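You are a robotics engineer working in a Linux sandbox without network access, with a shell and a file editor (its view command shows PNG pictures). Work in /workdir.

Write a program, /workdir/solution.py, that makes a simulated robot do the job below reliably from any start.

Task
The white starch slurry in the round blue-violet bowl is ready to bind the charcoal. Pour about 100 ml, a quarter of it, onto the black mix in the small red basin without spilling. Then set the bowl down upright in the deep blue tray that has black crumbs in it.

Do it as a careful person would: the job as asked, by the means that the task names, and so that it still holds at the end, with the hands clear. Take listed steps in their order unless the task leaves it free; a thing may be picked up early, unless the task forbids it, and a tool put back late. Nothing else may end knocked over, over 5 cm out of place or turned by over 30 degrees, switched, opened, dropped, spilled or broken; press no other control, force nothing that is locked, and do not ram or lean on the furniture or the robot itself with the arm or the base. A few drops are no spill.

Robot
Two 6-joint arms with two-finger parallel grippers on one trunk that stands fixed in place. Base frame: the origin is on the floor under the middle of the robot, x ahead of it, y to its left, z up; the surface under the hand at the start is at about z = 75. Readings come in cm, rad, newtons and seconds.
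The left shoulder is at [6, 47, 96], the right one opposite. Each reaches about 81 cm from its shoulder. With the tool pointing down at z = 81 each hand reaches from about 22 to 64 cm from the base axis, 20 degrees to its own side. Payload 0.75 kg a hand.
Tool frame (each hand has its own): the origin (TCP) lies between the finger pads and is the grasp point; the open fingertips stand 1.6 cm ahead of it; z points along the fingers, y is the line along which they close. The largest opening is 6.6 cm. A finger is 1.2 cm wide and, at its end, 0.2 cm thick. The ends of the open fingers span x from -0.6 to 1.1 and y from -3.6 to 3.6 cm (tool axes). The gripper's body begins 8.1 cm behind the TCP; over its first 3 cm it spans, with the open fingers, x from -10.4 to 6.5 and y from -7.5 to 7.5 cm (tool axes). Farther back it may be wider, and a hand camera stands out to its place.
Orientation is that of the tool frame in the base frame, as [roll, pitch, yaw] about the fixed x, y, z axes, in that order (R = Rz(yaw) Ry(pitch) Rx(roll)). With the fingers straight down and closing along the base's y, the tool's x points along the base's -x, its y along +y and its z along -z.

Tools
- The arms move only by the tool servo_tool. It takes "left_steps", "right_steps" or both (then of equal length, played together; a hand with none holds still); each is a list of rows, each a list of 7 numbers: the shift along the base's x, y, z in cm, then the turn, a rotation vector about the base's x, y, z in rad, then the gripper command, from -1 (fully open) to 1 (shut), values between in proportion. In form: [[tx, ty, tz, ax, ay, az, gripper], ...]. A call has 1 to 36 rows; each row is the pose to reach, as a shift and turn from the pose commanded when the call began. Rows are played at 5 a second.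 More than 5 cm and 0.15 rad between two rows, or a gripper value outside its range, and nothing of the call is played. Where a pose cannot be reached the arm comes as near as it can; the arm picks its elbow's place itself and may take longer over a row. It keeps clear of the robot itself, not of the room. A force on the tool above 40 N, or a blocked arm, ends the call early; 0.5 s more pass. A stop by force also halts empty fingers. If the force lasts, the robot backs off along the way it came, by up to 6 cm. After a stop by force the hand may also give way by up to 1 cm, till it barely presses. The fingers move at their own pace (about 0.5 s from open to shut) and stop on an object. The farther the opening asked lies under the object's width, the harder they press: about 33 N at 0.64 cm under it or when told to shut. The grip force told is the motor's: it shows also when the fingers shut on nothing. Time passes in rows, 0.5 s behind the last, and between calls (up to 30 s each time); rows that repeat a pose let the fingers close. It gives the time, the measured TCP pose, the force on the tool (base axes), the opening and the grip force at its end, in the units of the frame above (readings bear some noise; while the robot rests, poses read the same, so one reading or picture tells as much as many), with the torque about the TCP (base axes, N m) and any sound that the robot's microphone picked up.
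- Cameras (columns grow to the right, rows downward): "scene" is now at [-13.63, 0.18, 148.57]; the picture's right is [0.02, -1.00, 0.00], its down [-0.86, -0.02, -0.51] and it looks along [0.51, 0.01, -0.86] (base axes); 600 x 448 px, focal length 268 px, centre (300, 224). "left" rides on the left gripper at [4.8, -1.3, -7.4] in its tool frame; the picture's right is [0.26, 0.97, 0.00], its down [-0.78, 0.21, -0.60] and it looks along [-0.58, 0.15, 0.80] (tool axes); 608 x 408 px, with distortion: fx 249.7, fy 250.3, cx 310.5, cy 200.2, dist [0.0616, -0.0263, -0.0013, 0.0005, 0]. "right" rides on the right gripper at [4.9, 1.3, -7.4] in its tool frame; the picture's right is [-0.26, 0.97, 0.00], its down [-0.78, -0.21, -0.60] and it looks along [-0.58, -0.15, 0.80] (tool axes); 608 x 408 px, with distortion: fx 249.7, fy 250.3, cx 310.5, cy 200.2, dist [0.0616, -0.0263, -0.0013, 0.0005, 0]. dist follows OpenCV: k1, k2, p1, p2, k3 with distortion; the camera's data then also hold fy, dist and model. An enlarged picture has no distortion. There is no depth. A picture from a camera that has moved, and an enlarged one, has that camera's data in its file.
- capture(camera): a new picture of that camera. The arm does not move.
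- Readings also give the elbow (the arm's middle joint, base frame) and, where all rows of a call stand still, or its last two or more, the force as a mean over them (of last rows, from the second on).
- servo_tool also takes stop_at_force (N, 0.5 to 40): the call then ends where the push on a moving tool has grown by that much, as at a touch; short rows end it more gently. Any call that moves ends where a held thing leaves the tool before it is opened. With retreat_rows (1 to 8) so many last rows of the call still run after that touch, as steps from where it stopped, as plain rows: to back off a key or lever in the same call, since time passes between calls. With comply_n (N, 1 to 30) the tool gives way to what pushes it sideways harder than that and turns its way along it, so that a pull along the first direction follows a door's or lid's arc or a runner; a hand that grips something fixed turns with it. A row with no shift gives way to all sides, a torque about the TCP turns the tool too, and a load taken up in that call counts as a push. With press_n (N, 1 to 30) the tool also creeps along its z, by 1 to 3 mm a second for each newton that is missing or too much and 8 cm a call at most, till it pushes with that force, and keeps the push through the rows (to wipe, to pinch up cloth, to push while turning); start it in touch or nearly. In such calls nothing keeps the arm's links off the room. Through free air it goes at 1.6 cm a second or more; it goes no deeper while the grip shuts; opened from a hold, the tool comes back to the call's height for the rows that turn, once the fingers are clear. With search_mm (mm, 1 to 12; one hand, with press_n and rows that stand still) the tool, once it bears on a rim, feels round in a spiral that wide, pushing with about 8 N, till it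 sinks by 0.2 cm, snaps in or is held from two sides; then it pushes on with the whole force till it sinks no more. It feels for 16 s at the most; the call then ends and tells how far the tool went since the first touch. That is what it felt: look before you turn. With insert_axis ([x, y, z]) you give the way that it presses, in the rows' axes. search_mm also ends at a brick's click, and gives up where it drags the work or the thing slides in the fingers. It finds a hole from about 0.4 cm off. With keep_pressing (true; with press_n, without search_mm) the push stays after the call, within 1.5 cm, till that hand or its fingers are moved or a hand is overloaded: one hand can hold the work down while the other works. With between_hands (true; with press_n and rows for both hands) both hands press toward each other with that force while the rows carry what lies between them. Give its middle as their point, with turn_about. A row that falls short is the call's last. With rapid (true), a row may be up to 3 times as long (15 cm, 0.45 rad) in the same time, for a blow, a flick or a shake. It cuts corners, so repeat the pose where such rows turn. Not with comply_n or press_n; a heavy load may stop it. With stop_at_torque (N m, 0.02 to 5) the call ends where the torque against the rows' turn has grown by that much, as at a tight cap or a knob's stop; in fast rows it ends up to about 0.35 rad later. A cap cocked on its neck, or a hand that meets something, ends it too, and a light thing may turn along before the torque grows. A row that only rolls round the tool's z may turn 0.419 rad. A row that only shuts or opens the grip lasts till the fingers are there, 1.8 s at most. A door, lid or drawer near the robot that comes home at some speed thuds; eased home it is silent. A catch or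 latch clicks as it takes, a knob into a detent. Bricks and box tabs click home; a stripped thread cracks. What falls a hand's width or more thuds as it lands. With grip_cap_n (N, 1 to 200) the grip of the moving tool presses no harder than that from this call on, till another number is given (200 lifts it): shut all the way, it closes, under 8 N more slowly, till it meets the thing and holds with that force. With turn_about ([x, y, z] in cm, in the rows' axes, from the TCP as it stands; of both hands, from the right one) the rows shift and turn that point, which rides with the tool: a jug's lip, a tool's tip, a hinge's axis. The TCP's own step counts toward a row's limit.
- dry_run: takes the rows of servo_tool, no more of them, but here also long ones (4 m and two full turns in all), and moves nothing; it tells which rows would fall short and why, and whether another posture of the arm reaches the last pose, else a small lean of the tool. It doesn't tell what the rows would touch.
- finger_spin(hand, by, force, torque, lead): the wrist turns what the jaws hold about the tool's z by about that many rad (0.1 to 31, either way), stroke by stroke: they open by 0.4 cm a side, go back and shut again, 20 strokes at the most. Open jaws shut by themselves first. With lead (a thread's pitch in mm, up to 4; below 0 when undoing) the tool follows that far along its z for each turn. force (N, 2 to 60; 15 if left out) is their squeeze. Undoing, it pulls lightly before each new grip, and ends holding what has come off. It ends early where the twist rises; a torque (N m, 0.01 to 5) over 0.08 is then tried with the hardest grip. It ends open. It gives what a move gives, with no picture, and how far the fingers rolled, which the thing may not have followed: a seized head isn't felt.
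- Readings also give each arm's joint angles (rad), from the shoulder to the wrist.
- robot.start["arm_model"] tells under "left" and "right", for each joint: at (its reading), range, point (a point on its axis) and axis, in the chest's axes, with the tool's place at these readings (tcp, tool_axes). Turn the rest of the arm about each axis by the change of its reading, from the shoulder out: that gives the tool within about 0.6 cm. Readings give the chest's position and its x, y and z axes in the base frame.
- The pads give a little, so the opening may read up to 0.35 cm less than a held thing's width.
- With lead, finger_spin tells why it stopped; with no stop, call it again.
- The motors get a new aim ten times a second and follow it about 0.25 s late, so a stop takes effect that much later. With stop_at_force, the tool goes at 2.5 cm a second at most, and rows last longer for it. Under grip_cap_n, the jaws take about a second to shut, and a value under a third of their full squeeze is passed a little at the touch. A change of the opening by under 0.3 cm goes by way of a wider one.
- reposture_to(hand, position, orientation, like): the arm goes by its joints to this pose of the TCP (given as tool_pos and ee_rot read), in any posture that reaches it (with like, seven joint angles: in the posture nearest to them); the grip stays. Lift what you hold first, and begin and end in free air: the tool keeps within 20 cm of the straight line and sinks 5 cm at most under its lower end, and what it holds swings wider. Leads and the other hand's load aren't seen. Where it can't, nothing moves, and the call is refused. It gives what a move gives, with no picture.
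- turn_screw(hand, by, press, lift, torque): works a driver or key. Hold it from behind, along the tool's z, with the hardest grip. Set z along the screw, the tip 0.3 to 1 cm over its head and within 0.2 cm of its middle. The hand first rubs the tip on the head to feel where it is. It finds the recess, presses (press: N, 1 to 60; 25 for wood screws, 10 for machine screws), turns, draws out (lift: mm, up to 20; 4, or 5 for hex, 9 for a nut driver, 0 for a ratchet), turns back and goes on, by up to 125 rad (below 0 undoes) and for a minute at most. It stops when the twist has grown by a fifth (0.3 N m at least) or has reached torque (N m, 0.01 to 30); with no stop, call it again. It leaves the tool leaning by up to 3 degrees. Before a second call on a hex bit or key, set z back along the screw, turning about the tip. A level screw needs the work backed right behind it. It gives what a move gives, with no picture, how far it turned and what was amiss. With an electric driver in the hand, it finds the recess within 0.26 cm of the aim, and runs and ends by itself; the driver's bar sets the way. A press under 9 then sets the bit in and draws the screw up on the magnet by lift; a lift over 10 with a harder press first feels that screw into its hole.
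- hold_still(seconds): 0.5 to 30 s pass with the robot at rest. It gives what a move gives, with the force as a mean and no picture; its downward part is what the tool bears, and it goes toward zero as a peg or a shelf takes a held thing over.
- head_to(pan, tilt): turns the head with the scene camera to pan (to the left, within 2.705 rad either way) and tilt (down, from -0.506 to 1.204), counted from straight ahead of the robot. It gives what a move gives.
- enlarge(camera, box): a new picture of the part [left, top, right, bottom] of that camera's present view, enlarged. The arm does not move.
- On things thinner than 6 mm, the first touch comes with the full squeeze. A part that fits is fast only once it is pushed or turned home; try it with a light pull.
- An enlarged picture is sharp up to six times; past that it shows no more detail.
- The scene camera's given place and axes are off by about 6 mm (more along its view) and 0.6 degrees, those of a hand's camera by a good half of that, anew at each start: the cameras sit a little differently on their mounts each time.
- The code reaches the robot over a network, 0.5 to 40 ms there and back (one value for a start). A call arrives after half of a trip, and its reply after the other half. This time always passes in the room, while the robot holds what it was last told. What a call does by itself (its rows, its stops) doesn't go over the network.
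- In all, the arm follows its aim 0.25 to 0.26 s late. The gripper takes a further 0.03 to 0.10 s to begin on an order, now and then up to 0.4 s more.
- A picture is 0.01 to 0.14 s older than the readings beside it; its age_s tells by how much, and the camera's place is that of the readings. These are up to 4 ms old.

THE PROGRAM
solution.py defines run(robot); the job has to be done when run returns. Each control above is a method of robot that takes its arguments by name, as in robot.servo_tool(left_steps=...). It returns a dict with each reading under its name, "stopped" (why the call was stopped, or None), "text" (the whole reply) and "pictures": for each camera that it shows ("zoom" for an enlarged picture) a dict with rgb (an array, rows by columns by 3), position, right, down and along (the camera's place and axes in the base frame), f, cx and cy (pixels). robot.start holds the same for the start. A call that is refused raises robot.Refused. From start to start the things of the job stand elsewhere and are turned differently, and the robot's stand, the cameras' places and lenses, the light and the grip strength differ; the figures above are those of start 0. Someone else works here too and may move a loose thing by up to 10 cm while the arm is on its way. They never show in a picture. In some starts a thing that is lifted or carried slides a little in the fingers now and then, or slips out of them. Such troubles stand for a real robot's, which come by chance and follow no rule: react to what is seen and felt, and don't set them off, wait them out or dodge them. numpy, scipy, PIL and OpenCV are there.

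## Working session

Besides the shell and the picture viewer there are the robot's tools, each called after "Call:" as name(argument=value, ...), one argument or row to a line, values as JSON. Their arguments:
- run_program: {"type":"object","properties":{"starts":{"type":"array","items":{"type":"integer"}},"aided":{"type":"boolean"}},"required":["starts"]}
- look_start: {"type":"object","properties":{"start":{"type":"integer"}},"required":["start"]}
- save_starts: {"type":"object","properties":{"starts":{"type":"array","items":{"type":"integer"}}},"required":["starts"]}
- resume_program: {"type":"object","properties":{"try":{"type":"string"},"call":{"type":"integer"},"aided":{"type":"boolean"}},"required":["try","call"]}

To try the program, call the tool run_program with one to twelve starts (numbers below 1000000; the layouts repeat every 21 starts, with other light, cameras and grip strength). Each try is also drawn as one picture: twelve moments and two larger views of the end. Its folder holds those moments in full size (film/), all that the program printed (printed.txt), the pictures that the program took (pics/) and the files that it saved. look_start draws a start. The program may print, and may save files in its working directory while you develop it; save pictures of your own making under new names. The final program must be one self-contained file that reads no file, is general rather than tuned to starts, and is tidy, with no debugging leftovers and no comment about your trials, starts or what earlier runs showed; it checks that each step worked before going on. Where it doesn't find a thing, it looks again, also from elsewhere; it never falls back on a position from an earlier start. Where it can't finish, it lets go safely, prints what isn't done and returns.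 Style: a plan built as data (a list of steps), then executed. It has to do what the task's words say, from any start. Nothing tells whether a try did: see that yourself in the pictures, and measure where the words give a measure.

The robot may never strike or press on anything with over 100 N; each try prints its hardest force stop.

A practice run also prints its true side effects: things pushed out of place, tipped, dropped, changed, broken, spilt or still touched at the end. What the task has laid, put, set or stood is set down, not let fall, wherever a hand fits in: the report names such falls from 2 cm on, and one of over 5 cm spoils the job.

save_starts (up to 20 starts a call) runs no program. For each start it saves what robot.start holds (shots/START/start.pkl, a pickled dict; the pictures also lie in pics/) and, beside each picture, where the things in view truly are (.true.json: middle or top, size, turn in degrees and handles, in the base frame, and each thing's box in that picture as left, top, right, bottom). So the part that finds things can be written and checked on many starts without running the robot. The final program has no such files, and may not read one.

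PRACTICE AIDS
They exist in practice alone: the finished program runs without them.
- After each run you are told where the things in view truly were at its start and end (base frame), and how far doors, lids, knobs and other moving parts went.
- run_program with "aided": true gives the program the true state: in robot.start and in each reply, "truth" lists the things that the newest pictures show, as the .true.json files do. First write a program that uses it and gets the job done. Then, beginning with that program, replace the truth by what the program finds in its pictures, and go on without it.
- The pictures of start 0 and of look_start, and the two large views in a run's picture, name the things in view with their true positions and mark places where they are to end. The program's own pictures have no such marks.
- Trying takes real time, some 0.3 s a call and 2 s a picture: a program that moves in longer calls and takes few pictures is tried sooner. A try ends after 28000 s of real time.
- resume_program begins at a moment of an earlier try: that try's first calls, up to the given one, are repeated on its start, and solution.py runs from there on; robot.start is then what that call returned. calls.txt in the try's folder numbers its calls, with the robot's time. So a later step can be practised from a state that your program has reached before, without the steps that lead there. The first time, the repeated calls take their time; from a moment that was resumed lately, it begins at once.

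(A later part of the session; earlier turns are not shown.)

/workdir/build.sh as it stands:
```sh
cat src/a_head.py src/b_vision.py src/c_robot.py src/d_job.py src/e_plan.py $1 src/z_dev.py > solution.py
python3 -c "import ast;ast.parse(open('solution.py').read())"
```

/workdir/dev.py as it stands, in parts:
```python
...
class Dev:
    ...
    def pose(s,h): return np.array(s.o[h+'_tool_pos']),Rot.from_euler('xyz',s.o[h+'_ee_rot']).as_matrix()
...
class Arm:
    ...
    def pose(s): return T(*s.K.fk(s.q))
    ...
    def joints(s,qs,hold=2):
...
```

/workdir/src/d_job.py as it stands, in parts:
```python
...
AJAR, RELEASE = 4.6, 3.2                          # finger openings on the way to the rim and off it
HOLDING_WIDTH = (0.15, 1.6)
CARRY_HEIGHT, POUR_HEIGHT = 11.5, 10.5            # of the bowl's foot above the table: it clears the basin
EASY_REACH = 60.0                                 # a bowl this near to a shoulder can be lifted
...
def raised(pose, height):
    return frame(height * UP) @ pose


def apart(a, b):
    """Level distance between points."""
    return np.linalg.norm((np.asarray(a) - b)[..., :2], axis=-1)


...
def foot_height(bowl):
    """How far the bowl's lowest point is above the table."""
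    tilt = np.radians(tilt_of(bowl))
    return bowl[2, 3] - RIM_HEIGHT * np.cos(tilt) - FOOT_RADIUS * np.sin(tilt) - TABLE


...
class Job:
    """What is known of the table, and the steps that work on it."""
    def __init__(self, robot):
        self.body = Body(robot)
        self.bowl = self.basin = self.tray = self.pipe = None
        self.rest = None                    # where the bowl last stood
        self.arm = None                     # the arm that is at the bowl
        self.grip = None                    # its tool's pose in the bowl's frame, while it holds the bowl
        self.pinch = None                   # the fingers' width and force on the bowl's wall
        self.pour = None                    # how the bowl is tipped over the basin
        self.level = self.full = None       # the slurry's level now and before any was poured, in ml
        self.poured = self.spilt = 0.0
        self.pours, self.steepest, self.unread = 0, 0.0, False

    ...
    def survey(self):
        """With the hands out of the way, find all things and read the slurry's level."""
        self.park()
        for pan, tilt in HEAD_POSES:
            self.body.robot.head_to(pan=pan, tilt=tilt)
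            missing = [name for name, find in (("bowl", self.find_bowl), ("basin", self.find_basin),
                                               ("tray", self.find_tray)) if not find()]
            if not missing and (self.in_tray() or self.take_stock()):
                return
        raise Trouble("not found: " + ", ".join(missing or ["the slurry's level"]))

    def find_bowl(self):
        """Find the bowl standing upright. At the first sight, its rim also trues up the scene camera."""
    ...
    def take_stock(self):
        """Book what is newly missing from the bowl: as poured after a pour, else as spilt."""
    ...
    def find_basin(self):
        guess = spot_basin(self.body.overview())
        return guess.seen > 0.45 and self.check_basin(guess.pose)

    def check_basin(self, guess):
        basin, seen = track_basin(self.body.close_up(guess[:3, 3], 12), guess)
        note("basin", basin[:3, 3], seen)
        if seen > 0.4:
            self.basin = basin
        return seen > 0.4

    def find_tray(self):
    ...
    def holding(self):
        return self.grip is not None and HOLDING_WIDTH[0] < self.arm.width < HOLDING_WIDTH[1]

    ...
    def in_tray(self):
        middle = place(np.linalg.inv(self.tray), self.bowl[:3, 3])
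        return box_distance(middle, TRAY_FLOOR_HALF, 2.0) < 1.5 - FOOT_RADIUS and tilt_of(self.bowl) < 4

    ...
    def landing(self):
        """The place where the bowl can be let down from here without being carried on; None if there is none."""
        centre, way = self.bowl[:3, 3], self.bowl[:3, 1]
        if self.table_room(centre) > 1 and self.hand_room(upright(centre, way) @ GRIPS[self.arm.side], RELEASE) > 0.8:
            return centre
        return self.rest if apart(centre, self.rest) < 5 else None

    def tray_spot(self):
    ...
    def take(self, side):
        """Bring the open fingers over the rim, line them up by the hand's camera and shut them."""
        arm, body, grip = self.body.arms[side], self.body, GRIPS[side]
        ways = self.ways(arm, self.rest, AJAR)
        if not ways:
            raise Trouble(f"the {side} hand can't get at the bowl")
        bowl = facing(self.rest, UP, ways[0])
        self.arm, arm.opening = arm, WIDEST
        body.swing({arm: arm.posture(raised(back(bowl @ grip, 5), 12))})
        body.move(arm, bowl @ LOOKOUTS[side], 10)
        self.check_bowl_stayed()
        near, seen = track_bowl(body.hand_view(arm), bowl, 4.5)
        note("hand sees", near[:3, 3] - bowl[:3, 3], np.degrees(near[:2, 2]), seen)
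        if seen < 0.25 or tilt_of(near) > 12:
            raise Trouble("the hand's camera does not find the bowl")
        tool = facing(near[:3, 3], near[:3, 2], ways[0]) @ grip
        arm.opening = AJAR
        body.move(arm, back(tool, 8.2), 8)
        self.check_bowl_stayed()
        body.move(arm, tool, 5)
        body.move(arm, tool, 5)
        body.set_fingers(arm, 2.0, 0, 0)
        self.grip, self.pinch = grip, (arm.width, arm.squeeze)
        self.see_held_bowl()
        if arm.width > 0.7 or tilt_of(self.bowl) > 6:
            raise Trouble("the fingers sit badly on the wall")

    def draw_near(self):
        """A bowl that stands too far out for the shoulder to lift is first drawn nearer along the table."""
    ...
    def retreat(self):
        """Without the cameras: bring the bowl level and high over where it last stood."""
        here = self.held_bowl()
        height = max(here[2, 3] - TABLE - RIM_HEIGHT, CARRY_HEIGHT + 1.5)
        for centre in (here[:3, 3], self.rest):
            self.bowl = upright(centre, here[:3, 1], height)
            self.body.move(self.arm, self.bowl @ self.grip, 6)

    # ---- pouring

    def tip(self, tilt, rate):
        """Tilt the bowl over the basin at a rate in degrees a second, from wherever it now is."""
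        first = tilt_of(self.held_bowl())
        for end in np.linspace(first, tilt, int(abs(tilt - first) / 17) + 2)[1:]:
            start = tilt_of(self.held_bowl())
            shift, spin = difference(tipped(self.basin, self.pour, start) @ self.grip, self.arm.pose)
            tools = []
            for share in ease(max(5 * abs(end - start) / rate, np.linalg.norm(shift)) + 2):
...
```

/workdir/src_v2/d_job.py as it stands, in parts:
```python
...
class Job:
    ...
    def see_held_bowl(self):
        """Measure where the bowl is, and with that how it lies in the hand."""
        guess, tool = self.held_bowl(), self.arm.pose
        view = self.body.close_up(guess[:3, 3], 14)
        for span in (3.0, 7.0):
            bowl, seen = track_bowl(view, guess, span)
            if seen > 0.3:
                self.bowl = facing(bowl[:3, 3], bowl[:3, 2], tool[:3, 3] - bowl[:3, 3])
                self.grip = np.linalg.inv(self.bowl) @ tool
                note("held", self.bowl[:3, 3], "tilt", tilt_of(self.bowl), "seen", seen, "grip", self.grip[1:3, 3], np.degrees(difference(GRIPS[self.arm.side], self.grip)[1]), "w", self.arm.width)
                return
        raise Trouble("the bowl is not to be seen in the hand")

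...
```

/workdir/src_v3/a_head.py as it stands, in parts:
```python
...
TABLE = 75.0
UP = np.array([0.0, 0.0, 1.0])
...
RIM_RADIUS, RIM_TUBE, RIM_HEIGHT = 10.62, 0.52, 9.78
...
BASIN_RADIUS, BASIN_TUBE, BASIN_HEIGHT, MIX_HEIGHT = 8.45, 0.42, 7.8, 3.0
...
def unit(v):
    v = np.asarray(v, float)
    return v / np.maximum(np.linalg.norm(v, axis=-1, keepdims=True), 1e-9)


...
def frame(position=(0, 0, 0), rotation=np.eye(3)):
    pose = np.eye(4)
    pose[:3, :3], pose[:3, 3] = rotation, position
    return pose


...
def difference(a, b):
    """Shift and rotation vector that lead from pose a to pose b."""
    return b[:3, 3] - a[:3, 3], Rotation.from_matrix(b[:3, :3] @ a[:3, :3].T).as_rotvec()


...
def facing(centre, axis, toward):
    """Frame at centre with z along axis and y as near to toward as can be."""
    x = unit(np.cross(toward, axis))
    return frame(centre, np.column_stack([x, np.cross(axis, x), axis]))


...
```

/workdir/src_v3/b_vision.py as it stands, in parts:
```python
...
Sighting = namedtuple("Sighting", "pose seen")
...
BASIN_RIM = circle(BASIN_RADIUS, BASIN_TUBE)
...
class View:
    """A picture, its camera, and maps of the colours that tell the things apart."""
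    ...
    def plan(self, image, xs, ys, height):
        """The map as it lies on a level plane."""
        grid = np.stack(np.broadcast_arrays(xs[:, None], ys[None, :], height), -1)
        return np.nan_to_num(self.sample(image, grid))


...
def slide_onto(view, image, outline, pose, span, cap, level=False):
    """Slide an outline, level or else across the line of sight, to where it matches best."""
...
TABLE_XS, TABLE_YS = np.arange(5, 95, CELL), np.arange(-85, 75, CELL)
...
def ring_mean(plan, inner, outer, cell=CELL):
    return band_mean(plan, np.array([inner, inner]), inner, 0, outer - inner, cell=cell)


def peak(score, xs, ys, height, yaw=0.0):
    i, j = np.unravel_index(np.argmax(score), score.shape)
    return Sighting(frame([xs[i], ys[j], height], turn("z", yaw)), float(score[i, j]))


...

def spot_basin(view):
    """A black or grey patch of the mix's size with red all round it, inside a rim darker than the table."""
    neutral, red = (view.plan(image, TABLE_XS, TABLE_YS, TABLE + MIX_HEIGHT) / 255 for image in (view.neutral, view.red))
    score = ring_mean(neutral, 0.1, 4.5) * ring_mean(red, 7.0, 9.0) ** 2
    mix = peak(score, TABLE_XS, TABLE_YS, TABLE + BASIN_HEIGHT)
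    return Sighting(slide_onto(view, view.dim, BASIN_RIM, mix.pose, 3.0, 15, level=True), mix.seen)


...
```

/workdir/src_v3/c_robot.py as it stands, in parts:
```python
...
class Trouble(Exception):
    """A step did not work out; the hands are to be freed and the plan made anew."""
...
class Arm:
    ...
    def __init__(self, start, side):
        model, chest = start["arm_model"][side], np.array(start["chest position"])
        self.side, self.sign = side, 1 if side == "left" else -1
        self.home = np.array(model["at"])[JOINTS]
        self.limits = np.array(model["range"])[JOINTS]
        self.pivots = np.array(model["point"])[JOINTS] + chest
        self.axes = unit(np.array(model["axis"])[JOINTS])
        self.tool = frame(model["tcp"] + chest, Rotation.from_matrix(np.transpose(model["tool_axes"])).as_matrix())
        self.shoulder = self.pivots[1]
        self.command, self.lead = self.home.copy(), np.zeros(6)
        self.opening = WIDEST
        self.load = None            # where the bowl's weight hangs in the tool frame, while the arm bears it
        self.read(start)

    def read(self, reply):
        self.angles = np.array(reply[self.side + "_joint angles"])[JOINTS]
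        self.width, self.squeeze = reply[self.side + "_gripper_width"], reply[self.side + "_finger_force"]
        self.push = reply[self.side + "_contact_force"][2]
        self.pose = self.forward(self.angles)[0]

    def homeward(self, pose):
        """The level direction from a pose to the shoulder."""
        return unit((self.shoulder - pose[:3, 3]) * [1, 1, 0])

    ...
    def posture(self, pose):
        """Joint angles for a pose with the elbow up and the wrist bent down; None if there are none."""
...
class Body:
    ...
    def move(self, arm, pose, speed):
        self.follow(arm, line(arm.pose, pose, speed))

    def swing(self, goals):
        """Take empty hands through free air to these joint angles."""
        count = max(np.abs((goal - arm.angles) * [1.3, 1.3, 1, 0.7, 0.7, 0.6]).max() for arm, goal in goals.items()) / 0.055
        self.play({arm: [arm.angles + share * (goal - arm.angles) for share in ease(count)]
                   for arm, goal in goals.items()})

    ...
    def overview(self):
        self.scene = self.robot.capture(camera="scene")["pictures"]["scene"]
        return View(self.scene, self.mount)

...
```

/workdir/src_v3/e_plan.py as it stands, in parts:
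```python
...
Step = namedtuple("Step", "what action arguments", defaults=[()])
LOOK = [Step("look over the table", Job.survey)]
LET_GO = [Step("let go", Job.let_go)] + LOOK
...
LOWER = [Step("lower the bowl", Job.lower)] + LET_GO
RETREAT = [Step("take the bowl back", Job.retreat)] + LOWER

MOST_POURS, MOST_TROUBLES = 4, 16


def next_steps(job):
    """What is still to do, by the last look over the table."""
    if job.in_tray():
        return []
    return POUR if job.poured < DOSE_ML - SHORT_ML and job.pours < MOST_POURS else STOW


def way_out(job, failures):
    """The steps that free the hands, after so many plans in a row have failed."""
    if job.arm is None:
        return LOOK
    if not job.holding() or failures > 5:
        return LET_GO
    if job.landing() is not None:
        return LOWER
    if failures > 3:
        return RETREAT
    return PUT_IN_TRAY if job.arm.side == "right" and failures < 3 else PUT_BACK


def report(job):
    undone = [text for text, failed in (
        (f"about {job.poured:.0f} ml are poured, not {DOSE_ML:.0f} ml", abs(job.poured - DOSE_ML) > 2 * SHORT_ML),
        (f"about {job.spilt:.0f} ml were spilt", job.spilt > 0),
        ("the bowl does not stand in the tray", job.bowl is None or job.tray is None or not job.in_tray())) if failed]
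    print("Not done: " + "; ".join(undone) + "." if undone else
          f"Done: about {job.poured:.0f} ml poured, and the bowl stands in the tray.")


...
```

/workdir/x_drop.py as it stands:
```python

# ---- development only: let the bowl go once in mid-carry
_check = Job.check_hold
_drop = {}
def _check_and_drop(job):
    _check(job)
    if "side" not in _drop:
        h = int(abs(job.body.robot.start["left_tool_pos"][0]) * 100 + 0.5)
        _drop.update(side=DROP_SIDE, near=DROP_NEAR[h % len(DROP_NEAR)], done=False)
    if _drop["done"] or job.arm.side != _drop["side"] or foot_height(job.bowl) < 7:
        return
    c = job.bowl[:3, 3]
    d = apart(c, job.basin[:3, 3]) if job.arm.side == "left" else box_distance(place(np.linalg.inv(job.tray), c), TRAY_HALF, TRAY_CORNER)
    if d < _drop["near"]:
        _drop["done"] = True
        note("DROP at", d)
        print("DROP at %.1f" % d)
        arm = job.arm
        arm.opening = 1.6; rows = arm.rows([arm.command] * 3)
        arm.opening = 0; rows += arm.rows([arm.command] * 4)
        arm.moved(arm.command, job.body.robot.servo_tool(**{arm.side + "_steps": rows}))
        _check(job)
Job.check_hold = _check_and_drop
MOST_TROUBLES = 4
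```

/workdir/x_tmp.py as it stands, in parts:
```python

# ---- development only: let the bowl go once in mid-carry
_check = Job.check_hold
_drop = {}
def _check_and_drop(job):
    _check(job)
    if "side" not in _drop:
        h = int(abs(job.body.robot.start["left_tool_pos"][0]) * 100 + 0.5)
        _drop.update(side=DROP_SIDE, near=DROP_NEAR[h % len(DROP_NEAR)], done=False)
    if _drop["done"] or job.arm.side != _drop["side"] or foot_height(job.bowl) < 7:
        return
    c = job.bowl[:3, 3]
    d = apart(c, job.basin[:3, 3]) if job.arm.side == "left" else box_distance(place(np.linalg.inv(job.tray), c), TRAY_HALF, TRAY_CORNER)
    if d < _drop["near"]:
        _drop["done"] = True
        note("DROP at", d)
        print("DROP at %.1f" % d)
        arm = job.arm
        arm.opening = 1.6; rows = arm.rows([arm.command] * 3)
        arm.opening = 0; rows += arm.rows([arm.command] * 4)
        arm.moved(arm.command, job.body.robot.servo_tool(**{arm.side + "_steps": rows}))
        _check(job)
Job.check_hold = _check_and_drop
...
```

View /workdir/runs/026_start4/film.png

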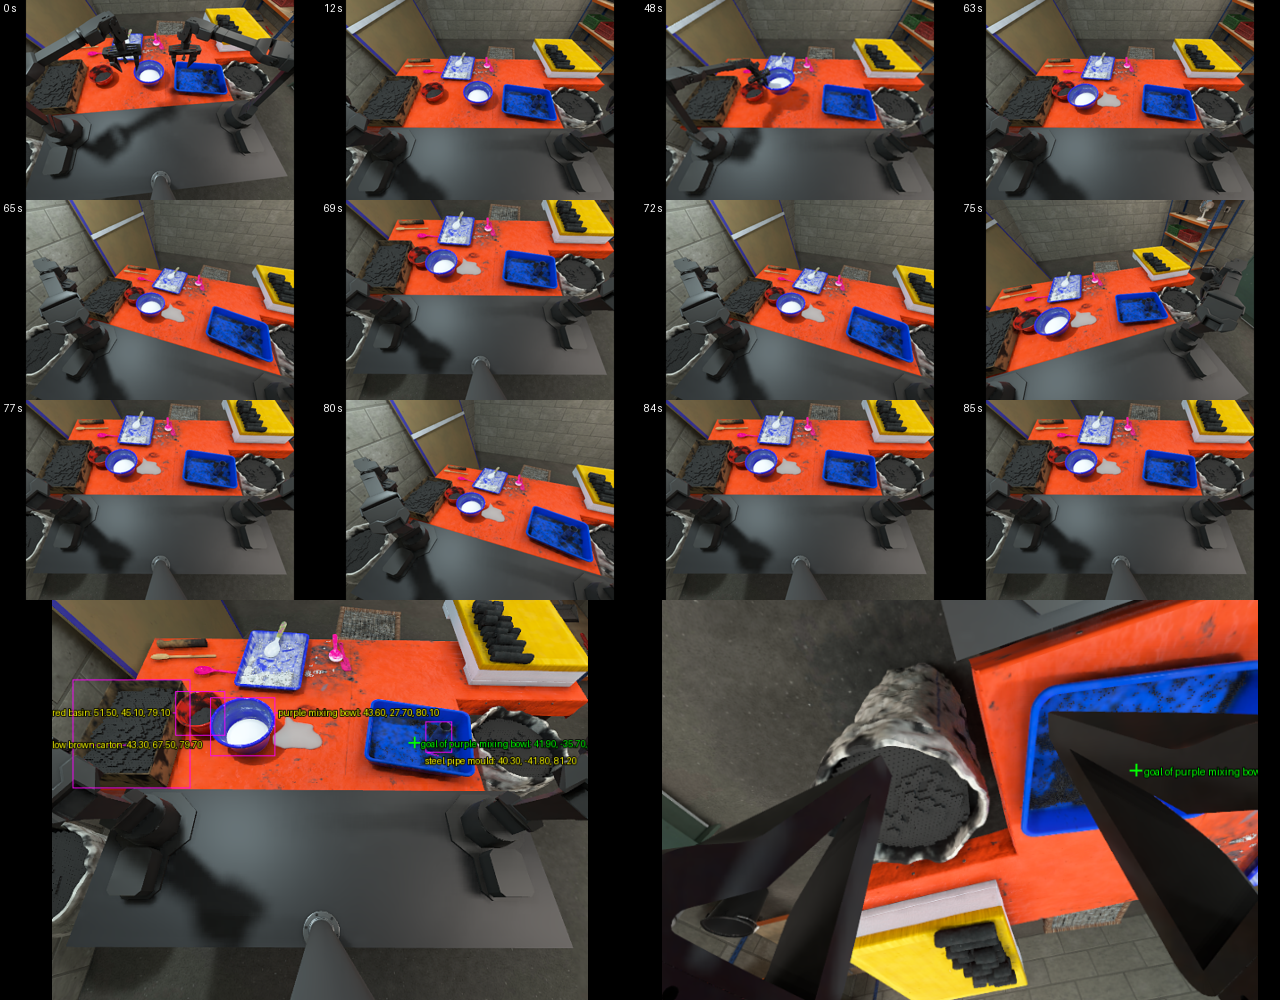

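```bash
cd /workdir && cat > tb3.py <<'EOF'
import json,glob,sys,cv2,numpy as np
exec(''.join(open(f'src/{f}.py').read() for f in ('a_head','b_vision')))
def load(p):
    d=json.load(open(p[:-4]+'.json')); d['rgb']=cv2.imread(p)[:,:,::-1].copy(); return d
for p in sorted(glob.glob('runs/026_start4/pics/*scene.png'))[-9::2]:
    view=View(load(p))
    neutral, red = (view.plan(image, TABLE_XS, TABLE_YS, TABLE + MIX_HEIGHT) / 255 for image in (view.neutral, view.red))
    score = ring_mean(neutral, 0.1, 4.5) * ring_mean(red, 7.0, 9.0) ** 2
    out=[]
    for k in range(4):
        s=peak(score,TABLE_XS,TABLE_YS,TABLE+BASIN_HEIGHT); out.append((s.pose[:2,3].tolist(),round(s.seen,2)))
        score=score*(np.hypot(TABLE_XS[:,None]-s.pose[0,3],TABLE_YS[None]-s.pose[1,3])>10)
    print(p[-14:],out)
import pickle
D=pickle.load(open('runs/026_start4/joints.pkl','rb')); print(D['start']['arm_model']['left']['range'])
EOF
python3 tb3.py
```

```text
/115_scene.png [([42.5, 6.0], 0.52), ([52.5, 47.0], 0.44), ([74.5, -66.0], 0.4), ([66.0, 61.0], 0.33)]
/119_scene.png [([42.5, 6.0], 0.52), ([52.5, 47.0], 0.44), ([74.5, -66.0], 0.4), ([66.5, 61.0], 0.33)]
/124_scene.png [([43.0, 5.5], 0.51), ([53.0, 47.0], 0.43), ([75.0, -67.0], 0.4), ([67.0, 61.5], 0.33)]
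/129_scene.png [([42.0, 5.0], 0.51), ([53.0, 47.0], 0.42), ([74.5, -67.0], 0.39), ([67.0, 61.0], 0.33)]
/133_scene.png [([42.0, 5.0], 0.51), ([53.0, 47.0], 0.41), ([74.5, -66.5], 0.4), ([67.0, 61.0], 0.33)]
[[-3.05433, 3.05433], [-1.81514, 1.22173], [0.0, 0.0], [0.03491, 3.10669], [-3.05433, 3.05433], [-1.8326, 2.19911], [-3.05433, 3.05433]]
```

```bash
cd /workdir && python3 - <<'EOF'
def sub(path, old, new):
    s=open(path).read(); assert s.count(old)==1,(path,old,s.count(old)); open(path,'w').write(s.replace(old,new))
sub('src/b_vision.py','''def spot_basin(view):
    """A black or grey patch of the mix's size with red all round it, inside a rim darker than the table."""
''','''def spot_basins(view):
    """Black or grey patches of the mix's size with red all round them and a dark rim, the likeliest first."""
''')
sub('src/b_vision.py','''    mix = peak(score, TABLE_XS, TABLE_YS, TABLE + BASIN_HEIGHT)
    return Sighting(slide_onto(view, view.dim, BASIN_RIM, mix.pose, 3.0, 15, level=True), mix.seen)
''','''    while score.max() > 0.3:
        mix = peak(score, TABLE_XS, TABLE_YS, TABLE + BASIN_HEIGHT).pose
        yield slide_onto(view, view.dim, BASIN_RIM, mix, 3.0, 15, level=True)
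        score *= np.hypot(TABLE_XS[:, None] - mix[0, 3], TABLE_YS - mix[1, 3]) > 10
''')
J='src/d_job.py'
sub(J,'''        guess = spot_basin(self.body.overview())
        return guess.seen > 0.45 and self.check_basin(guess.pose)
''','''        return any(self.check_basin(guess) for guess in spot_basins(self.body.overview())
                   if self.basin is None or apart(guess[:3, 3], self.basin[:3, 3]) < 25)
''')
sub(J,'''        self.rest = None                    # where the bowl last stood
''','''        self.rest = None                    # where the bowl last stood
        self.basin_home = None              # where the basin belongs, if the bowl may have knocked it away
''')
sub(J,"self.pours, self.steepest, self.unread = 0, 0.0, False","self.pours, self.pulls, self.steepest, self.unread = 0, 0, 0.0, False")
sub(J,'''            if not missing and (self.in_tray() or self.take_stock()):
                return
''','''            if not missing and (self.in_tray() or self.take_stock()):
                if self.basin_home is not None and apart(self.basin[:3, 3], self.basin_home) < 3.5:
                    self.basin_home = None
                return
''')
sub(J,'''        return self.rest if apart(centre, self.rest) < 5 else None
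''','''        if apart(centre, self.rest) < 5:
            return self.rest
        return centre if self.arm.width > RIM_WIDTH and foot_height(self.bowl) < 4 else None
''')
sub(J,'''HOLDING_WIDTH = (0.15, 1.6)
''','''HOLDING_WIDTH, RIM_WIDTH = (0.15, 1.6), 0.7       # fingers farther apart than this hold just the rolled rim
''')
sub(J,"if arm.width > 0.7 or tilt_of","if arm.width > RIM_WIDTH or tilt_of")
sub(J,'''    # ---- pouring
''','''    # ---- a knocked basin

    def mind_basin(self):
        """A bowl that comes down beside the basin can knock it away: remember where the basin belongs."""
        beside = apart(self.bowl[:3, 3], self.basin[:3, 3]) < RIM_RADIUS + BASIN_RADIUS + 8
        if beside and self.grip is not None and self.basin_home is None:
            self.basin_home = self.basin[:3, 3]

    def basin_can_return(self):
        return self.basin_home is not None and RIM_RADIUS + BASIN_RADIUS + 1.5 < apart(
            np.linspace(self.basin[:3, 3], self.basin_home, 10), self.bowl[:3, 3]).min()

    def pull_basin_home(self):
        """Reach into the basin with the shut fingers, edge on, and draw it along by its wall."""
        arm, here = self.body.arms["left"], self.basin[:3, 3]
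        way = unit(self.basin_home - here)
        tool = facing(here - UP, -UP, np.cross(way, UP) * np.copysign(1, way @ arm.homeward(self.basin)))
        above = arm.posture(raised(tool, 14))
        self.pulls += 1
        if above is None:
            raise Trouble("the basin is out of reach")
        self.arm, arm.opening = arm, 0
        self.body.swing({arm: above})
        self.body.move(arm, tool, 6)
        self.body.move(arm, frame(self.basin_home - here + (BASIN_RADIUS - 2) * way) @ tool, 3)

    # ---- pouring
''')
P='src/e_plan.py'
sub(P,'''RETREAT = [Step("take the bowl back", Job.retreat)] + LOWER

MOST_POURS, MOST_TROUBLES = 4, 16
''','''RETREAT = [Step("take the bowl back", Job.retreat)] + LOWER
RESTORE = [Step("draw the basin back to its place", Job.pull_basin_home)] + LET_GO

MOST_POURS, MOST_PULLS, MOST_TROUBLES = 4, 3, 16
''')
sub(P,'''    if job.in_tray():
        return []
''','''    if job.basin_can_return() and job.pulls < MOST_PULLS:
        return RESTORE
    if job.in_tray():
        return []
''')
sub(P,'''        return LOOK
    if not job.holding()''','''        return LOOK
    job.mind_basin()
    if not job.holding()''')
sub(P,'''        ("the bowl does not stand''','''        ("the basin was knocked out of its place", job.basin_home is not None),
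        ("the bowl does not stand''')
EOF
sed -i 's/^MOST_TROUBLES = 4/MOST_TROUBLES = 7/' x_drop.py
(cat x_drop.py; echo 'DROP_SIDE, DROP_NEAR = "left", [18, 18, 12]') > x_tmp.py; sh build.sh x_tmp.py; grep -n "spot_basin" *.py src/*.py | cut -c1-100 | head; timeout 500 python3 sim.py 2>&1 | tail -23 | cut -c1-160
```

```text
final_v1.py:294:def spot_basin(view):
final_v1.py:664:        guess = spot_basin(self.body.overview())
solution.py:294:def spot_basins(view):
solution.py:672:        return any(self.check_basin(guess) for guess in spot_basins(self.body.overvi
tv.py:14:    V=View(L['s0']['pic'],C); s=spot_basin(V); sf=track_basin(View(L['r0']['pic'],C),s.pose
src/b_vision.py:204:def spot_basins(view):
src/d_job.py:136:        return any(self.check_basin(guess) for guess in spot_basins(self.body.overv
9  t 188 elbow 1.19 wrist 0.68 roll 1.05 dq 0.076 step 3.0 spin 0.048 swingz 94.2 loaded: burden 16.7 el 1.19 (70, 0.22) B16.7 P0.5/90[ 1.19  1.41 16.04] (90, 0
Done: about 100 ml poured, and the bowl stands in the tray.
10  t 185 elbow 1.30 wrist 0.66 roll 1.04 dq 0.080 step 2.9 spin 0.048 swingz 94.3 loaded: burden 16.9 el 1.41 (110, 0.58) B16.9 P0.5/90[ 1.54  1.22 13.31] (100
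Done: about 100 ml poured, and the bowl stands in the tray.
11  t 191 elbow 0.98 wrist 0.66 roll 1.25 dq 0.107 step 3.3 spin 0.051 swingz 94.3 loaded: burden 16.8 el 1.21 (120, 6.0) B19.6 (100, 0.31) P0.5/100[ 1.18  1.19
Done: about 100 ml poured, and the bowl stands in the tray.
12  t 184 elbow 1.18 wrist 0.51 roll 0.98 dq 0.100 step 2.8 spin 0.061 swingz 94.1 loaded: burden 16.5 el 1.18 (90, 0.21) B15.5 P1.5/110[ 1.15  1.09 16.05] (90,
Done: about 100 ml poured, and the bowl stands in the tray.
13  t 190 elbow 1.13 wrist 0.66 roll 1.31 dq 0.086 step 2.9 spin 0.066 swingz 94.3 loaded: burden 17.3 el 1.23 (110, 1.24) B17.3 P0.5/90[ 1.47  1.16 13.66] (90,
Done: about 100 ml poured, and the bowl stands in the tray.
14  t 184 elbow 1.20 wrist 0.44 roll 1.43 dq 0.101 step 3.0 spin 0.048 swingz 94.1 loaded: burden 16.8 el 1.25 (130, 1.42) B15.6 P0.5/90[ 1.25  1.3  15.64] (100
Done: about 100 ml poured, and the bowl stands in the tray.
15  t 184 elbow 1.01 wrist 0.55 roll 1.86 dq 0.096 step 2.9 spin 0.049 swingz 94.3 loaded: burden 16.8 el 1.15 (140, 4.09) B17.8 (120, 1.4) P0.5/90[ 1.12  1.23 
Done: about 100 ml poured, and the bowl stands in the tray.
16  t 184 elbow 0.95 wrist 0.47 roll 1.71 dq 0.090 step 3.0 spin 0.048 swingz 94.2 loaded: burden 16.2 el 1.36 (90, 0.39) B16.1 P0.5/90[ 1.36  1.3  14.98] (100,
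Done: about 100 ml poured, and the bowl stands in the tray.
17  t 186 elbow 0.82 wrist 0.22 roll 2.06 dq 0.120 step 3.0 spin 0.065 swingz 94.1 loaded: burden 16.7 el 1.40 (120, 5.51) B17.8 (140, 2.65) P0.5/90[ 1.41  1.13
Done: about 100 ml poured, and the bowl stands in the tray.
18  t 185 elbow 0.98 wrist 0.62 roll 1.06 dq 0.073 step 2.8 spin 0.048 swingz 94.3 loaded: burden 16.0 el 1.46 (70, 0.22) B16.0 P0.5/90[ 1.45  1.18 13.83] (70, 
Done: about 100 ml poured, and the bowl stands in the tray.
19  t 184 elbow 1.27 wrist 0.56 roll 1.04 dq 0.072 step 2.7 spin 0.048 swingz 94.2 loaded: burden 15.9 el 1.39 (90, 0.21) B15.5 P0.5/90[ 1.38  1.26 14.37] (90, 
Done: about 100 ml poured, and the bowl stands in the tray.
20  t 186 elbow 1.17 wrist 0.50 roll 1.30 dq 0.090 step 2.9 spin 0.054 swingz 94.1 loaded: burden 17.3 el 1.29 (120, 1.55) B17.3 P0.5/90[ 1.28  1.24 15.11] (110
```

Call:
run_program(
  starts=[0,1,4,5,7,12,3,17],
  aided=true,
)

```text
start 0: the program ran to its end; ended at 301 s after 229 calls; force stops 0; side effects: spilled 6 ml or g; something was spilt; picture: runs/027_start0/film.png
truly, at the start (base frame, cm): purple mixing bowl middle [33.8, 11.3, 80.1], turned -174.0 degrees; red basin middle [50.7, 35.3, 79.1], turned -10.0 degrees; blue tray top [38.9, -30.4, 75.4], turned 99.0 degrees; deep blue tray middle [38.9, -30.4, 78.0], turned 99.0 degrees; steel pipe mould middle [39.5, -36.7, 81.2], turned -158.0 degrees
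truly, at the end (base frame, cm): purple mixing bowl middle [40.7, -21.7, 80.6], turned -165.0 degrees; red basin middle [50.0, 34.8, 79.1], turned -20.0 degrees; blue tray top [38.9, -30.4, 75.4], turned 99.0 degrees; low brown carton middle [43.3, 77.5, 79.7], turned 90.0 degrees; steel pipe mould middle [39.5, -36.7, 81.2], turned -158.0 degrees
DROP at 12.4
Could not carry the bowl to the basin: the bowl has slid in the fingers.
Done: about 105 ml poured, and the bowl stands in the tray.

start 1: the program ran to its end; ended at 294 s after 228 calls; force stops 0; side effects: none; picture: runs/027_start1/film.png
truly, at the start (base frame, cm): purple mixing bowl middle [44.6, 10.3, 80.1], turned 70.0 degrees; red basin middle [53.5, 39.6, 79.1], turned 111.0 degrees; blue tray top [47.8, -30.5, 75.4], turned 174.0 degrees; deep blue tray middle [47.8, -30.5, 78.0], turned 174.0 degrees; steel pipe mould middle [54.0, -31.7, 81.2], turned -84.0 degrees
truly, at the end (base frame, cm): purple mixing bowl middle [40.3, -26.4, 80.5], turned 36.0 degrees; red basin middle [52.7, 40.2, 79.1], turned 102.0 degrees; blue tray top [47.8, -30.5, 75.4], turned 174.0 degrees; low brown carton middle [43.3, 77.5, 79.7], turned 90.0 degrees
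DROP at 15.9
Could not carry the bowl to the basin: the bowl has slid in the fingers.
Done: about 102 ml poured, and the bowl stands in the tray.

start 4: the program ran to its end; ended at 300 s after 254 calls; force stops 0; side effects: none; picture: runs/027_start4/film.png
truly, at the start (base frame, cm): purple mixing bowl middle [47.0, 2.0, 80.1], turned 90.0 degrees; red basin middle [49.7, 37.8, 79.1], turned -53.0 degrees; blue tray top [41.9, -35.7, 75.4], turned 79.0 degrees; deep blue tray middle [41.9, -35.7, 78.0], turned 79.0 degrees; steel pipe mould middle [40.3, -41.8, 81.2], turned -178.0 degrees
truly, at the end (base frame, cm): purple mixing bowl middle [47.4, -28.9, 80.5], turned 116.0 degrees; red basin middle [50.0, 38.0, 79.1], turned -54.0 degrees; blue tray top [41.9, -35.7, 75.4], turned 80.0 degrees; steel pipe mould middle [40.3, -41.8, 81.2], turned -178.0 degrees; low brown carton middle [43.3, 67.5, 79.7], turned 90.0 degrees
DROP at 11.2
Could not carry the bowl to the basin: the bowl has slid in the fingers.
Done: about 104 ml poured, and the bowl stands in the tray.

start 5: the program ran to its end; ended at 304 s after 235 calls; force stops 0; side effects: mix tub was pushed out of place; picture: runs/027_start5/film.png
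truly, at the start (base frame, cm): purple mixing bowl middle [43.6, 6.4, 80.1], turned 92.0 degrees; red basin middle [53.0, 29.6, 79.1], turned -6.0 degrees; blue tray top [43.1, -32.0, 75.4], turned -161.0 degrees; steel pipe mould middle [49.2, -30.4, 81.2], turned -59.0 degrees; deep blue tray middle [43.1, -32.0, 78.0], turned -161.0 degrees
truly, at the end (base frame, cm): purple mixing bowl middle [34.0, -31.4, 80.5], turned 66.0 degrees; red basin middle [51.5, 27.9, 79.1], turned 29.0 degrees; blue tray top [43.1, -32.0, 75.4], turned -161.0 degrees; low brown carton middle [43.3, 72.5, 79.7], turned 90.0 degrees
DROP at 9.9
Could not carry the bowl to the basin: the bowl has slid in the fingers.
Done: about 96 ml poured, and the bowl stands in the tray.

start 7: the program ran to its end; ended at 299 s after 228 calls; force stops 0; side effects: none; picture: runs/027_start7/film.png
truly, at the start (base frame, cm): purple mixing bowl middle [38.8, 6.4, 80.1], turned -2.0 degrees; red basin middle [49.4, 35.4, 79.1], turned -10.0 degrees; blue tray top [46.0, -38.5, 75.4], turned -131.0 degrees; steel pipe mould middle [50.4, -34.0, 81.2], turned -28.0 degrees; deep blue tray middle [46.0, -38.5, 78.0], turned -131.0 degrees
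truly, at the end (base frame, cm): purple mixing bowl middle [38.4, -42.2, 80.5], turned 53.0 degrees; red basin middle [48.0, 35.6, 79.1], turned 4.0 degrees; blue tray top [46.0, -38.5, 75.4], turned -131.0 degrees; low brown carton middle [43.3, 67.5, 79.7], turned 90.0 degrees
DROP at 16.7
Could not carry the bowl to the basin: the bowl has slid in the fingers.
Done: about 92 ml poured, and the bowl stands in the tray.

start 12: the program ran to its end; ended at 113 s after 216 calls; force stops 0; side effects: spilled 69 ml or g; mix tub was pushed out of place; something was spilt; picture: runs/027_start12/film.png
truly, at the start (base frame, cm): purple mixing bowl middle [38.0, 1.6, 80.1], turned 110.0 degrees; red basin middle [59.7, 30.7, 79.1], turned 106.0 degrees; blue tray top [48.7, -42.8, 75.4], turned 166.0 degrees; deep blue tray middle [48.7, -42.8, 78.0], turned 166.0 degrees
truly, at the end (base frame, cm): purple mixing bowl middle [52.2, 21.5, 80.1], turned 120.0 degrees; red basin middle [67.3, 41.6, 79.1], turned 106.0 degrees; blue tray top [48.7, -42.8, 75.4], turned 166.0 degrees; low brown carton middle [48.3, 67.5, 79.7], turned 90.0 degrees
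DROP at 13.0
Could not carry the bowl to the basin: the bowl has slid in the fingers.
Could not look over the table: not found: basin.
Could not look over the table: not found: basin.
Could not look over the table: not found: basin.
Could not look over the table: not found: basin.
Could not look over the table: not found: basin.
Could not look over the table: not found: basin.
Not done: about 0 ml are poured, not 100 ml; the basin was knocked out of its place; the bowl does not stand in the tray.

start 3: the program ran to its end; ended at 307 s after 238 calls; force stops 0; side effects: spilled 34 ml or g; something was spilt; picture: runs/027_start3/film.png
truly, at the start (base frame, cm): purple mixing bowl middle [52.0, -3.0, 80.1], turned 90.0 degrees; red basin middle [56.4, 20.8, 79.1], turned 73.0 degrees; blue tray top [44.5, -35.1, 75.4], turned 167.0 degrees; steel pipe mould middle [50.5, -37.0, 81.2], turned -91.0 degrees; deep blue tray middle [44.5, -35.1, 78.0], turned 167.0 degrees
truly, at the end (base frame, cm): purple mixing bowl middle [37.2, -29.8, 80.5], turned 46.0 degrees; red basin middle [55.6, 20.6, 79.1], turned 75.0 degrees; blue tray top [44.5, -35.1, 75.4], turned 167.0 degrees; low brown carton middle [48.3, 62.5, 79.7], turned 90.0 degrees
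DROP at 11.1
Could not carry the bowl to the basin: the bowl has slid in the fingers.
Not done: about 33 ml were spilt.

start 17: the program ran to its end; ended at 527 s after 368 calls; force stops 0; side effects: spilled 29 ml or g; mix tub was pushed out of place; something was spilt; picture: runs/027_start17/film.png
truly, at the start (base frame, cm): purple mixing bowl middle [47.0, -3.0, 80.1], turned 90.0 degrees; red basin middle [48.0, 21.4, 79.1], turned -9.0 degrees; blue tray top [48.4, -40.4, 75.4], turned 118.0 degrees; deep blue tray middle [48.4, -40.4, 78.0], turned 118.0 degrees; steel pipe mould middle [50.9, -46.2, 81.2], turned -140.0 degrees
truly, at the end (base frame, cm): purple mixing bowl middle [46.7, -31.7, 80.5], turned 39.0 degrees; red basin middle [45.5, 22.7, 79.1], turned 24.0 degrees; blue tray top [48.4, -40.4, 75.4], turned 118.0 degrees; low brown carton middle [43.3, 62.5, 79.7], turned 90.0 degrees
DROP at 9.3
Could not carry the bowl to the basin: the bowl has slid in the fingers.
Could not lift the bowl: the bowl has slid in the fingers.
Could not lift the bowl: the bowl has slid in the fingers.
Could not lift the bowl: the bowl has slid in the fingers.
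Could not lift the bowl: the bowl has slid in the fingers.
Not done: about 35 ml were spilt.
```

```bash
cd /workdir && grep -A16 DROP runs/027_start12/notes.txt | cut -c1-150 | tail -6; grep -A40 DROP runs/027_start12/notes.txt | grep "basin \[" | head -5; for s in 5 17 0 7; do echo "-- $s"; grep -E "hand sees|basin \[|== draw the basin" runs/027_start$s/notes.txt | head -8 | cut -c1-120; grep -m1 held runs/027_start$s/notes.txt | cut -c1-200; done; python3 - <<'EOF'
import json,glob,sys,cv2,numpy as np
exec(''.join(open(f'src/{f}.py').read() for f in ('a_head','b_vision')))
def load(p):
    d=json.load(open(p[:-4]+'.json')); d['rgb']=cv2.imread(p)[:,:,::-1].copy(); return d
ps=sorted(glob.glob('runs/027_start12/pics/*scene.png'))
for p in ps[-12::3]:
    view=View(load(p))
    neutral, red = (view.plan(image, TABLE_XS, TABLE_YS, TABLE + MIX_HEIGHT) / 255 for image in (view.neutral, view.red))
    a,b=ring_mean(neutral, 0.1, 4.5),ring_mean(red, 7.0, 9.0); score = a*b**2
    i,j=int((67.3-5)*2),int((41.6+85)*2); w=score[i-8:i+9,j-8:j+9]; k=np.unravel_index(w.argmax(),w.shape); print('true',w.max(),k,a[i-8+k[0],j-8+k[1]],b[i-8+k[0],j-8+k[1]])
    print([(g[:2,3].round(1).tolist()) for g in spot_basins(view)])
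im=cv2.imread(ps[-12]); cv2.imwrite('m.png',cv2.resize(im[90:290,100:400],None,fx=3,fy=3,interpolation=cv2.INTER_CUBIC))
EOF
```

```text
  73.7 #58 level 326.44 [52.52,21.16,84.83] 0.29 || true [52.2, 21.5, 80.1] tilt 0
  73.7 #60 basin [67.08,40.4 ,82.8 ] 0.32
  73.7 #62 tray [ 48.52,-43.16, 80.57] 0.89 pipe [ 54.52,-45.06, 87.07] 0.94
  75.6 #65 level 323.85 [52.71,21.12,84.87] 0.58 || true [52.2, 21.5, 80.1] tilt 0
  75.6 #67 basin [67.51,40.52,82.8 ] 0.33
  75.6 #69 tray [ 48.72,-43.27, 80.29] 0.9 pipe [ 54.72,-45.17, 86.79] 0.93
  72.0 #53 basin [69.08,41.13,82.8 ] 0.28
  73.7 #60 basin [67.08,40.4 ,82.8 ] 0.32
  75.6 #67 basin [67.51,40.52,82.8 ] 0.33
  77.4 #74 basin [67.47,40.55,82.8 ] 0.33
  79.0 #81 basin [69.15,41.16,82.8 ] 0.25
-- 5
  11.8 #7 basin [51.96,28.77,82.8 ] 0.75
  24.7 #14 hand sees [ 1.39, 1.86,-1.33] [ 2.4 ,-1.23] 0.49
  35.8 #24 basin [59.09,51.47,82.8 ] 0.1
  35.8 #25 basin [51.91,28.76,82.8 ] 0.5
  74.3 #53 basin [58.26,44.93,82.8 ] 0.59
  84.8 #59 hand sees [ 1.13, 1.04,-0.76] [2.42,0.08] 0.46
  95.9 #69 basin [64.81,50.28,82.8 ] 0.17
  95.9 #70 basin [52.97,39.81,82.8 ] 0.17
  34.1 #20 held [42.86, 6.34,84.83] tilt 1.1 seen 0.79 grip [ 1.75, 8.85,-5.81] [3.55,0.56] w 0.4 F 3.4 || true [43.7, 7.0, 80.3] tilt 1
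-- 17
  12.5 #7 basin [46.2 ,22.92,82.8 ] 0.8
  25.8 #14 hand sees [ 0.35,-2.22,-1.8 ] [-3.59,-5.96] 0.39
  35.5 #22 basin [46.18,22.92,82.8 ] 0.47
  43.1 #30 basin [51.84,36.59,82.8 ] 0.16
  43.1 #31 basin [37.47,10.22,82.8 ] 0.17
  85.8 #61 basin [47.11,39.25,82.8 ] 0.62
  98.5 #68 hand sees [ 1.08,-2.65,-1.06] [-3.17,-5.84] 0.38
 136.1 #91 basin [47.11,39.25,82.8 ] 0.63
  35.5 #20 held [46.02,-0.45,84.71] tilt 0.61 seen 0.79 grip [-1.11, 6.05,-6.04] [ 3.59,-6.03] w 0.35 F 3.7 || true [47.3, -2.1, 80.2] tilt 1
-- 0
  12.4 #7 basin [50.77,35.25,82.8 ] 0.72
  24.6 #14 hand sees [-0.57, 0.68, 0.21] [ 0.64,-1.2 ] 0.39
  35.5 #24 basin [50.79,35.27,82.8 ] 0.77
  73.5 #51 basin [57.5 ,41.58,82.8 ] 0.79
  83.3 #57 hand sees [-1.3 ,-0.65,-0.15] [ 1.99,-0.72] 0.4
  94.5 #67 basin [57.66,50.26,82.8 ] 0.12
  94.5 #68 basin [60.52,65.43,82.8 ] 0.12
 116.8 #89 basin [57.49,41.59,82.8 ] 0.64
  33.7 #20 held [33.83,12.1 ,84.82] tilt 0.82 seen 0.9 grip [-0.43, 8.29,-5.06] [0.35,1.9 ] w 0.5 F 2.7 || true [33.3, 12.0, 80.3] tilt 1
-- 7
  11.7 #7 basin [48.2 ,36.27,82.8 ] 0.79
  23.7 #14 hand sees [ 1.2 ,-1.54, 0.73] [0.09,0.37] 0.45
  34.9 #24 basin [48.21,36.28,82.8 ] 0.81
  70.3 #50 basin [51.54,44.52,82.8 ] 0.54
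  80.8 #56 hand sees [ 1.09,-1.63, 0.42] [-0.5, 0. ] 0.47
  91.8 #66 basin [51.58,44.52,82.8 ] 0.51
 115.8 #87 basin [51.59,44.49,82.8 ] 0.75
 119.1 #90 basin [51.61,44.5 ,82.8 ] 0.81
  33.1 #20 held [38.04, 7.12,84.66] tilt 0.61 seen 0.88 grip [ 1.72, 8.01,-4.34] [0.72,0.09] w 0.44 F 2.8 || true [38.5, 6.2, 80.2] tilt 0
true 0.6930355 (np.int64(14), np.int64(10)) 0.7242106 0.9782397
[[69.4, 41.9], [77.0, -64.5], [41.9, 8.0]]
true 0.70823485 (np.int64(14), np.int64(10)) 0.7265657 0.9873047
[[69.6, 40.8], [83.3, -67.6], [41.3, 8.4], [32.0, 56.3]]
true 0.73079133 (np.int64(14), np.int64(10)) 0.76061696 0.9801977
[[67.5, 40.4], [81.3, -66.3], [42.8, 6.5]]
true 0.67367536 (np.int64(13), np.int64(10)) 0.6855773 0.9912818
[[66.8, 40.4], [81.2, -68.4], [41.4, 8.0]]
```

View /workdir/m.png

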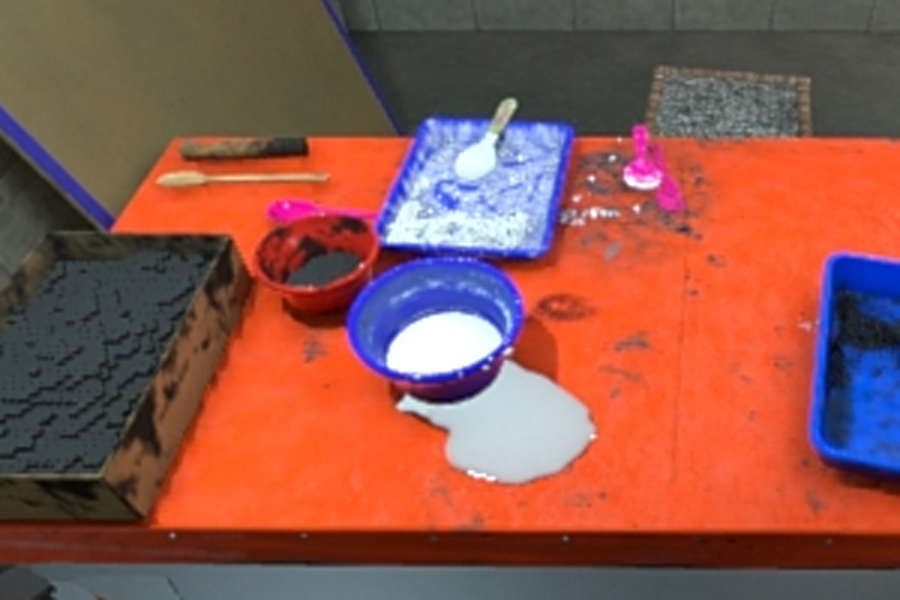

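```bash
cd /workdir && python3 - <<'EOF'
import re,glob,numpy as np
rows=[]
for f in sorted(glob.glob('runs/01[89]_*/notes.txt')+glob.glob('runs/025_*/notes.txt')):
    if '019_start41' in f: continue
    ref=None
    for l in open(f):
        m=re.search(r'#\d+ basin \[(.*?)\] ([\d.]+)',l)
        if m:
            p=np.array([float(x) for x in m[1].split(',')]); s=float(m[2])
            if ref is None: ref=p
            rows.append((s,np.linalg.norm(p-ref)))
r=np.array(rows)
for lo,hi in ((0,.15),(.15,.2),(.2,.25),(.25,.3),(.3,.35),(.35,.4),(.4,.5),(.5,1.1)):
    k=(r[:,0]>=lo)&(r[:,0]<hi); print(lo,hi,k.sum(),np.sort(r[k,1])[::-1][:10].round(1))
EOF
```

```text
0 0.15 0 []
0.15 0.2 2 [7.8 6.4]
0.2 0.25 2 [1.3 1.3]
0.25 0.3 1 [1.1]
0.3 0.35 0 []
0.35 0.4 1 [0.]
0.4 0.5 10 [0.1 0.1 0.  0.  0.  0.  0.  0.  0.  0. ]
0.5 1.1 227 [0.1 0.1 0.1 0.1 0.1 0.1 0.1 0.1 0.1 0.1]
```

```bash
cd /workdir && python3 - <<'EOF'
def sub(path, old, new):
    s=open(path).read(); assert s.count(old)==1,(path,old,s.count(old)); open(path,'w').write(s.replace(old,new))
J='src/d_job.py'
sub(J,'''        if seen > 0.4:
            self.basin = basin
        return seen > 0.4
''','''        if seen > 0.3:
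            self.basin = basin
        return seen > 0.3
''')
sub('src/c_robot.py','''        self.load = None            # where the bowl's weight hangs in the tool frame, while the arm bears it
''','''        self.load = None            # where the bowl's weight hangs in the tool frame, while the arm bears it
        self.offset = np.zeros(3)   # where the arm reads its tool, less where the scene camera has it
''')
sub(J,'''            raise Trouble("the fingers sit badly on the wall")
''','''            raise Trouble("the fingers sit badly on the wall")
        arm.offset = difference(self.bowl @ grip, arm.pose)[0]
''')
sub(J,"tool = facing(here - UP, -UP,","tool = facing(here + arm.offset - UP, -UP,")
EOF
(cat x_drop.py; echo 'DROP_SIDE, DROP_NEAR = "right", [9, 9, 3]') > x_tmp.py; sh build.sh x_tmp.py
```

```text
(no output)
```

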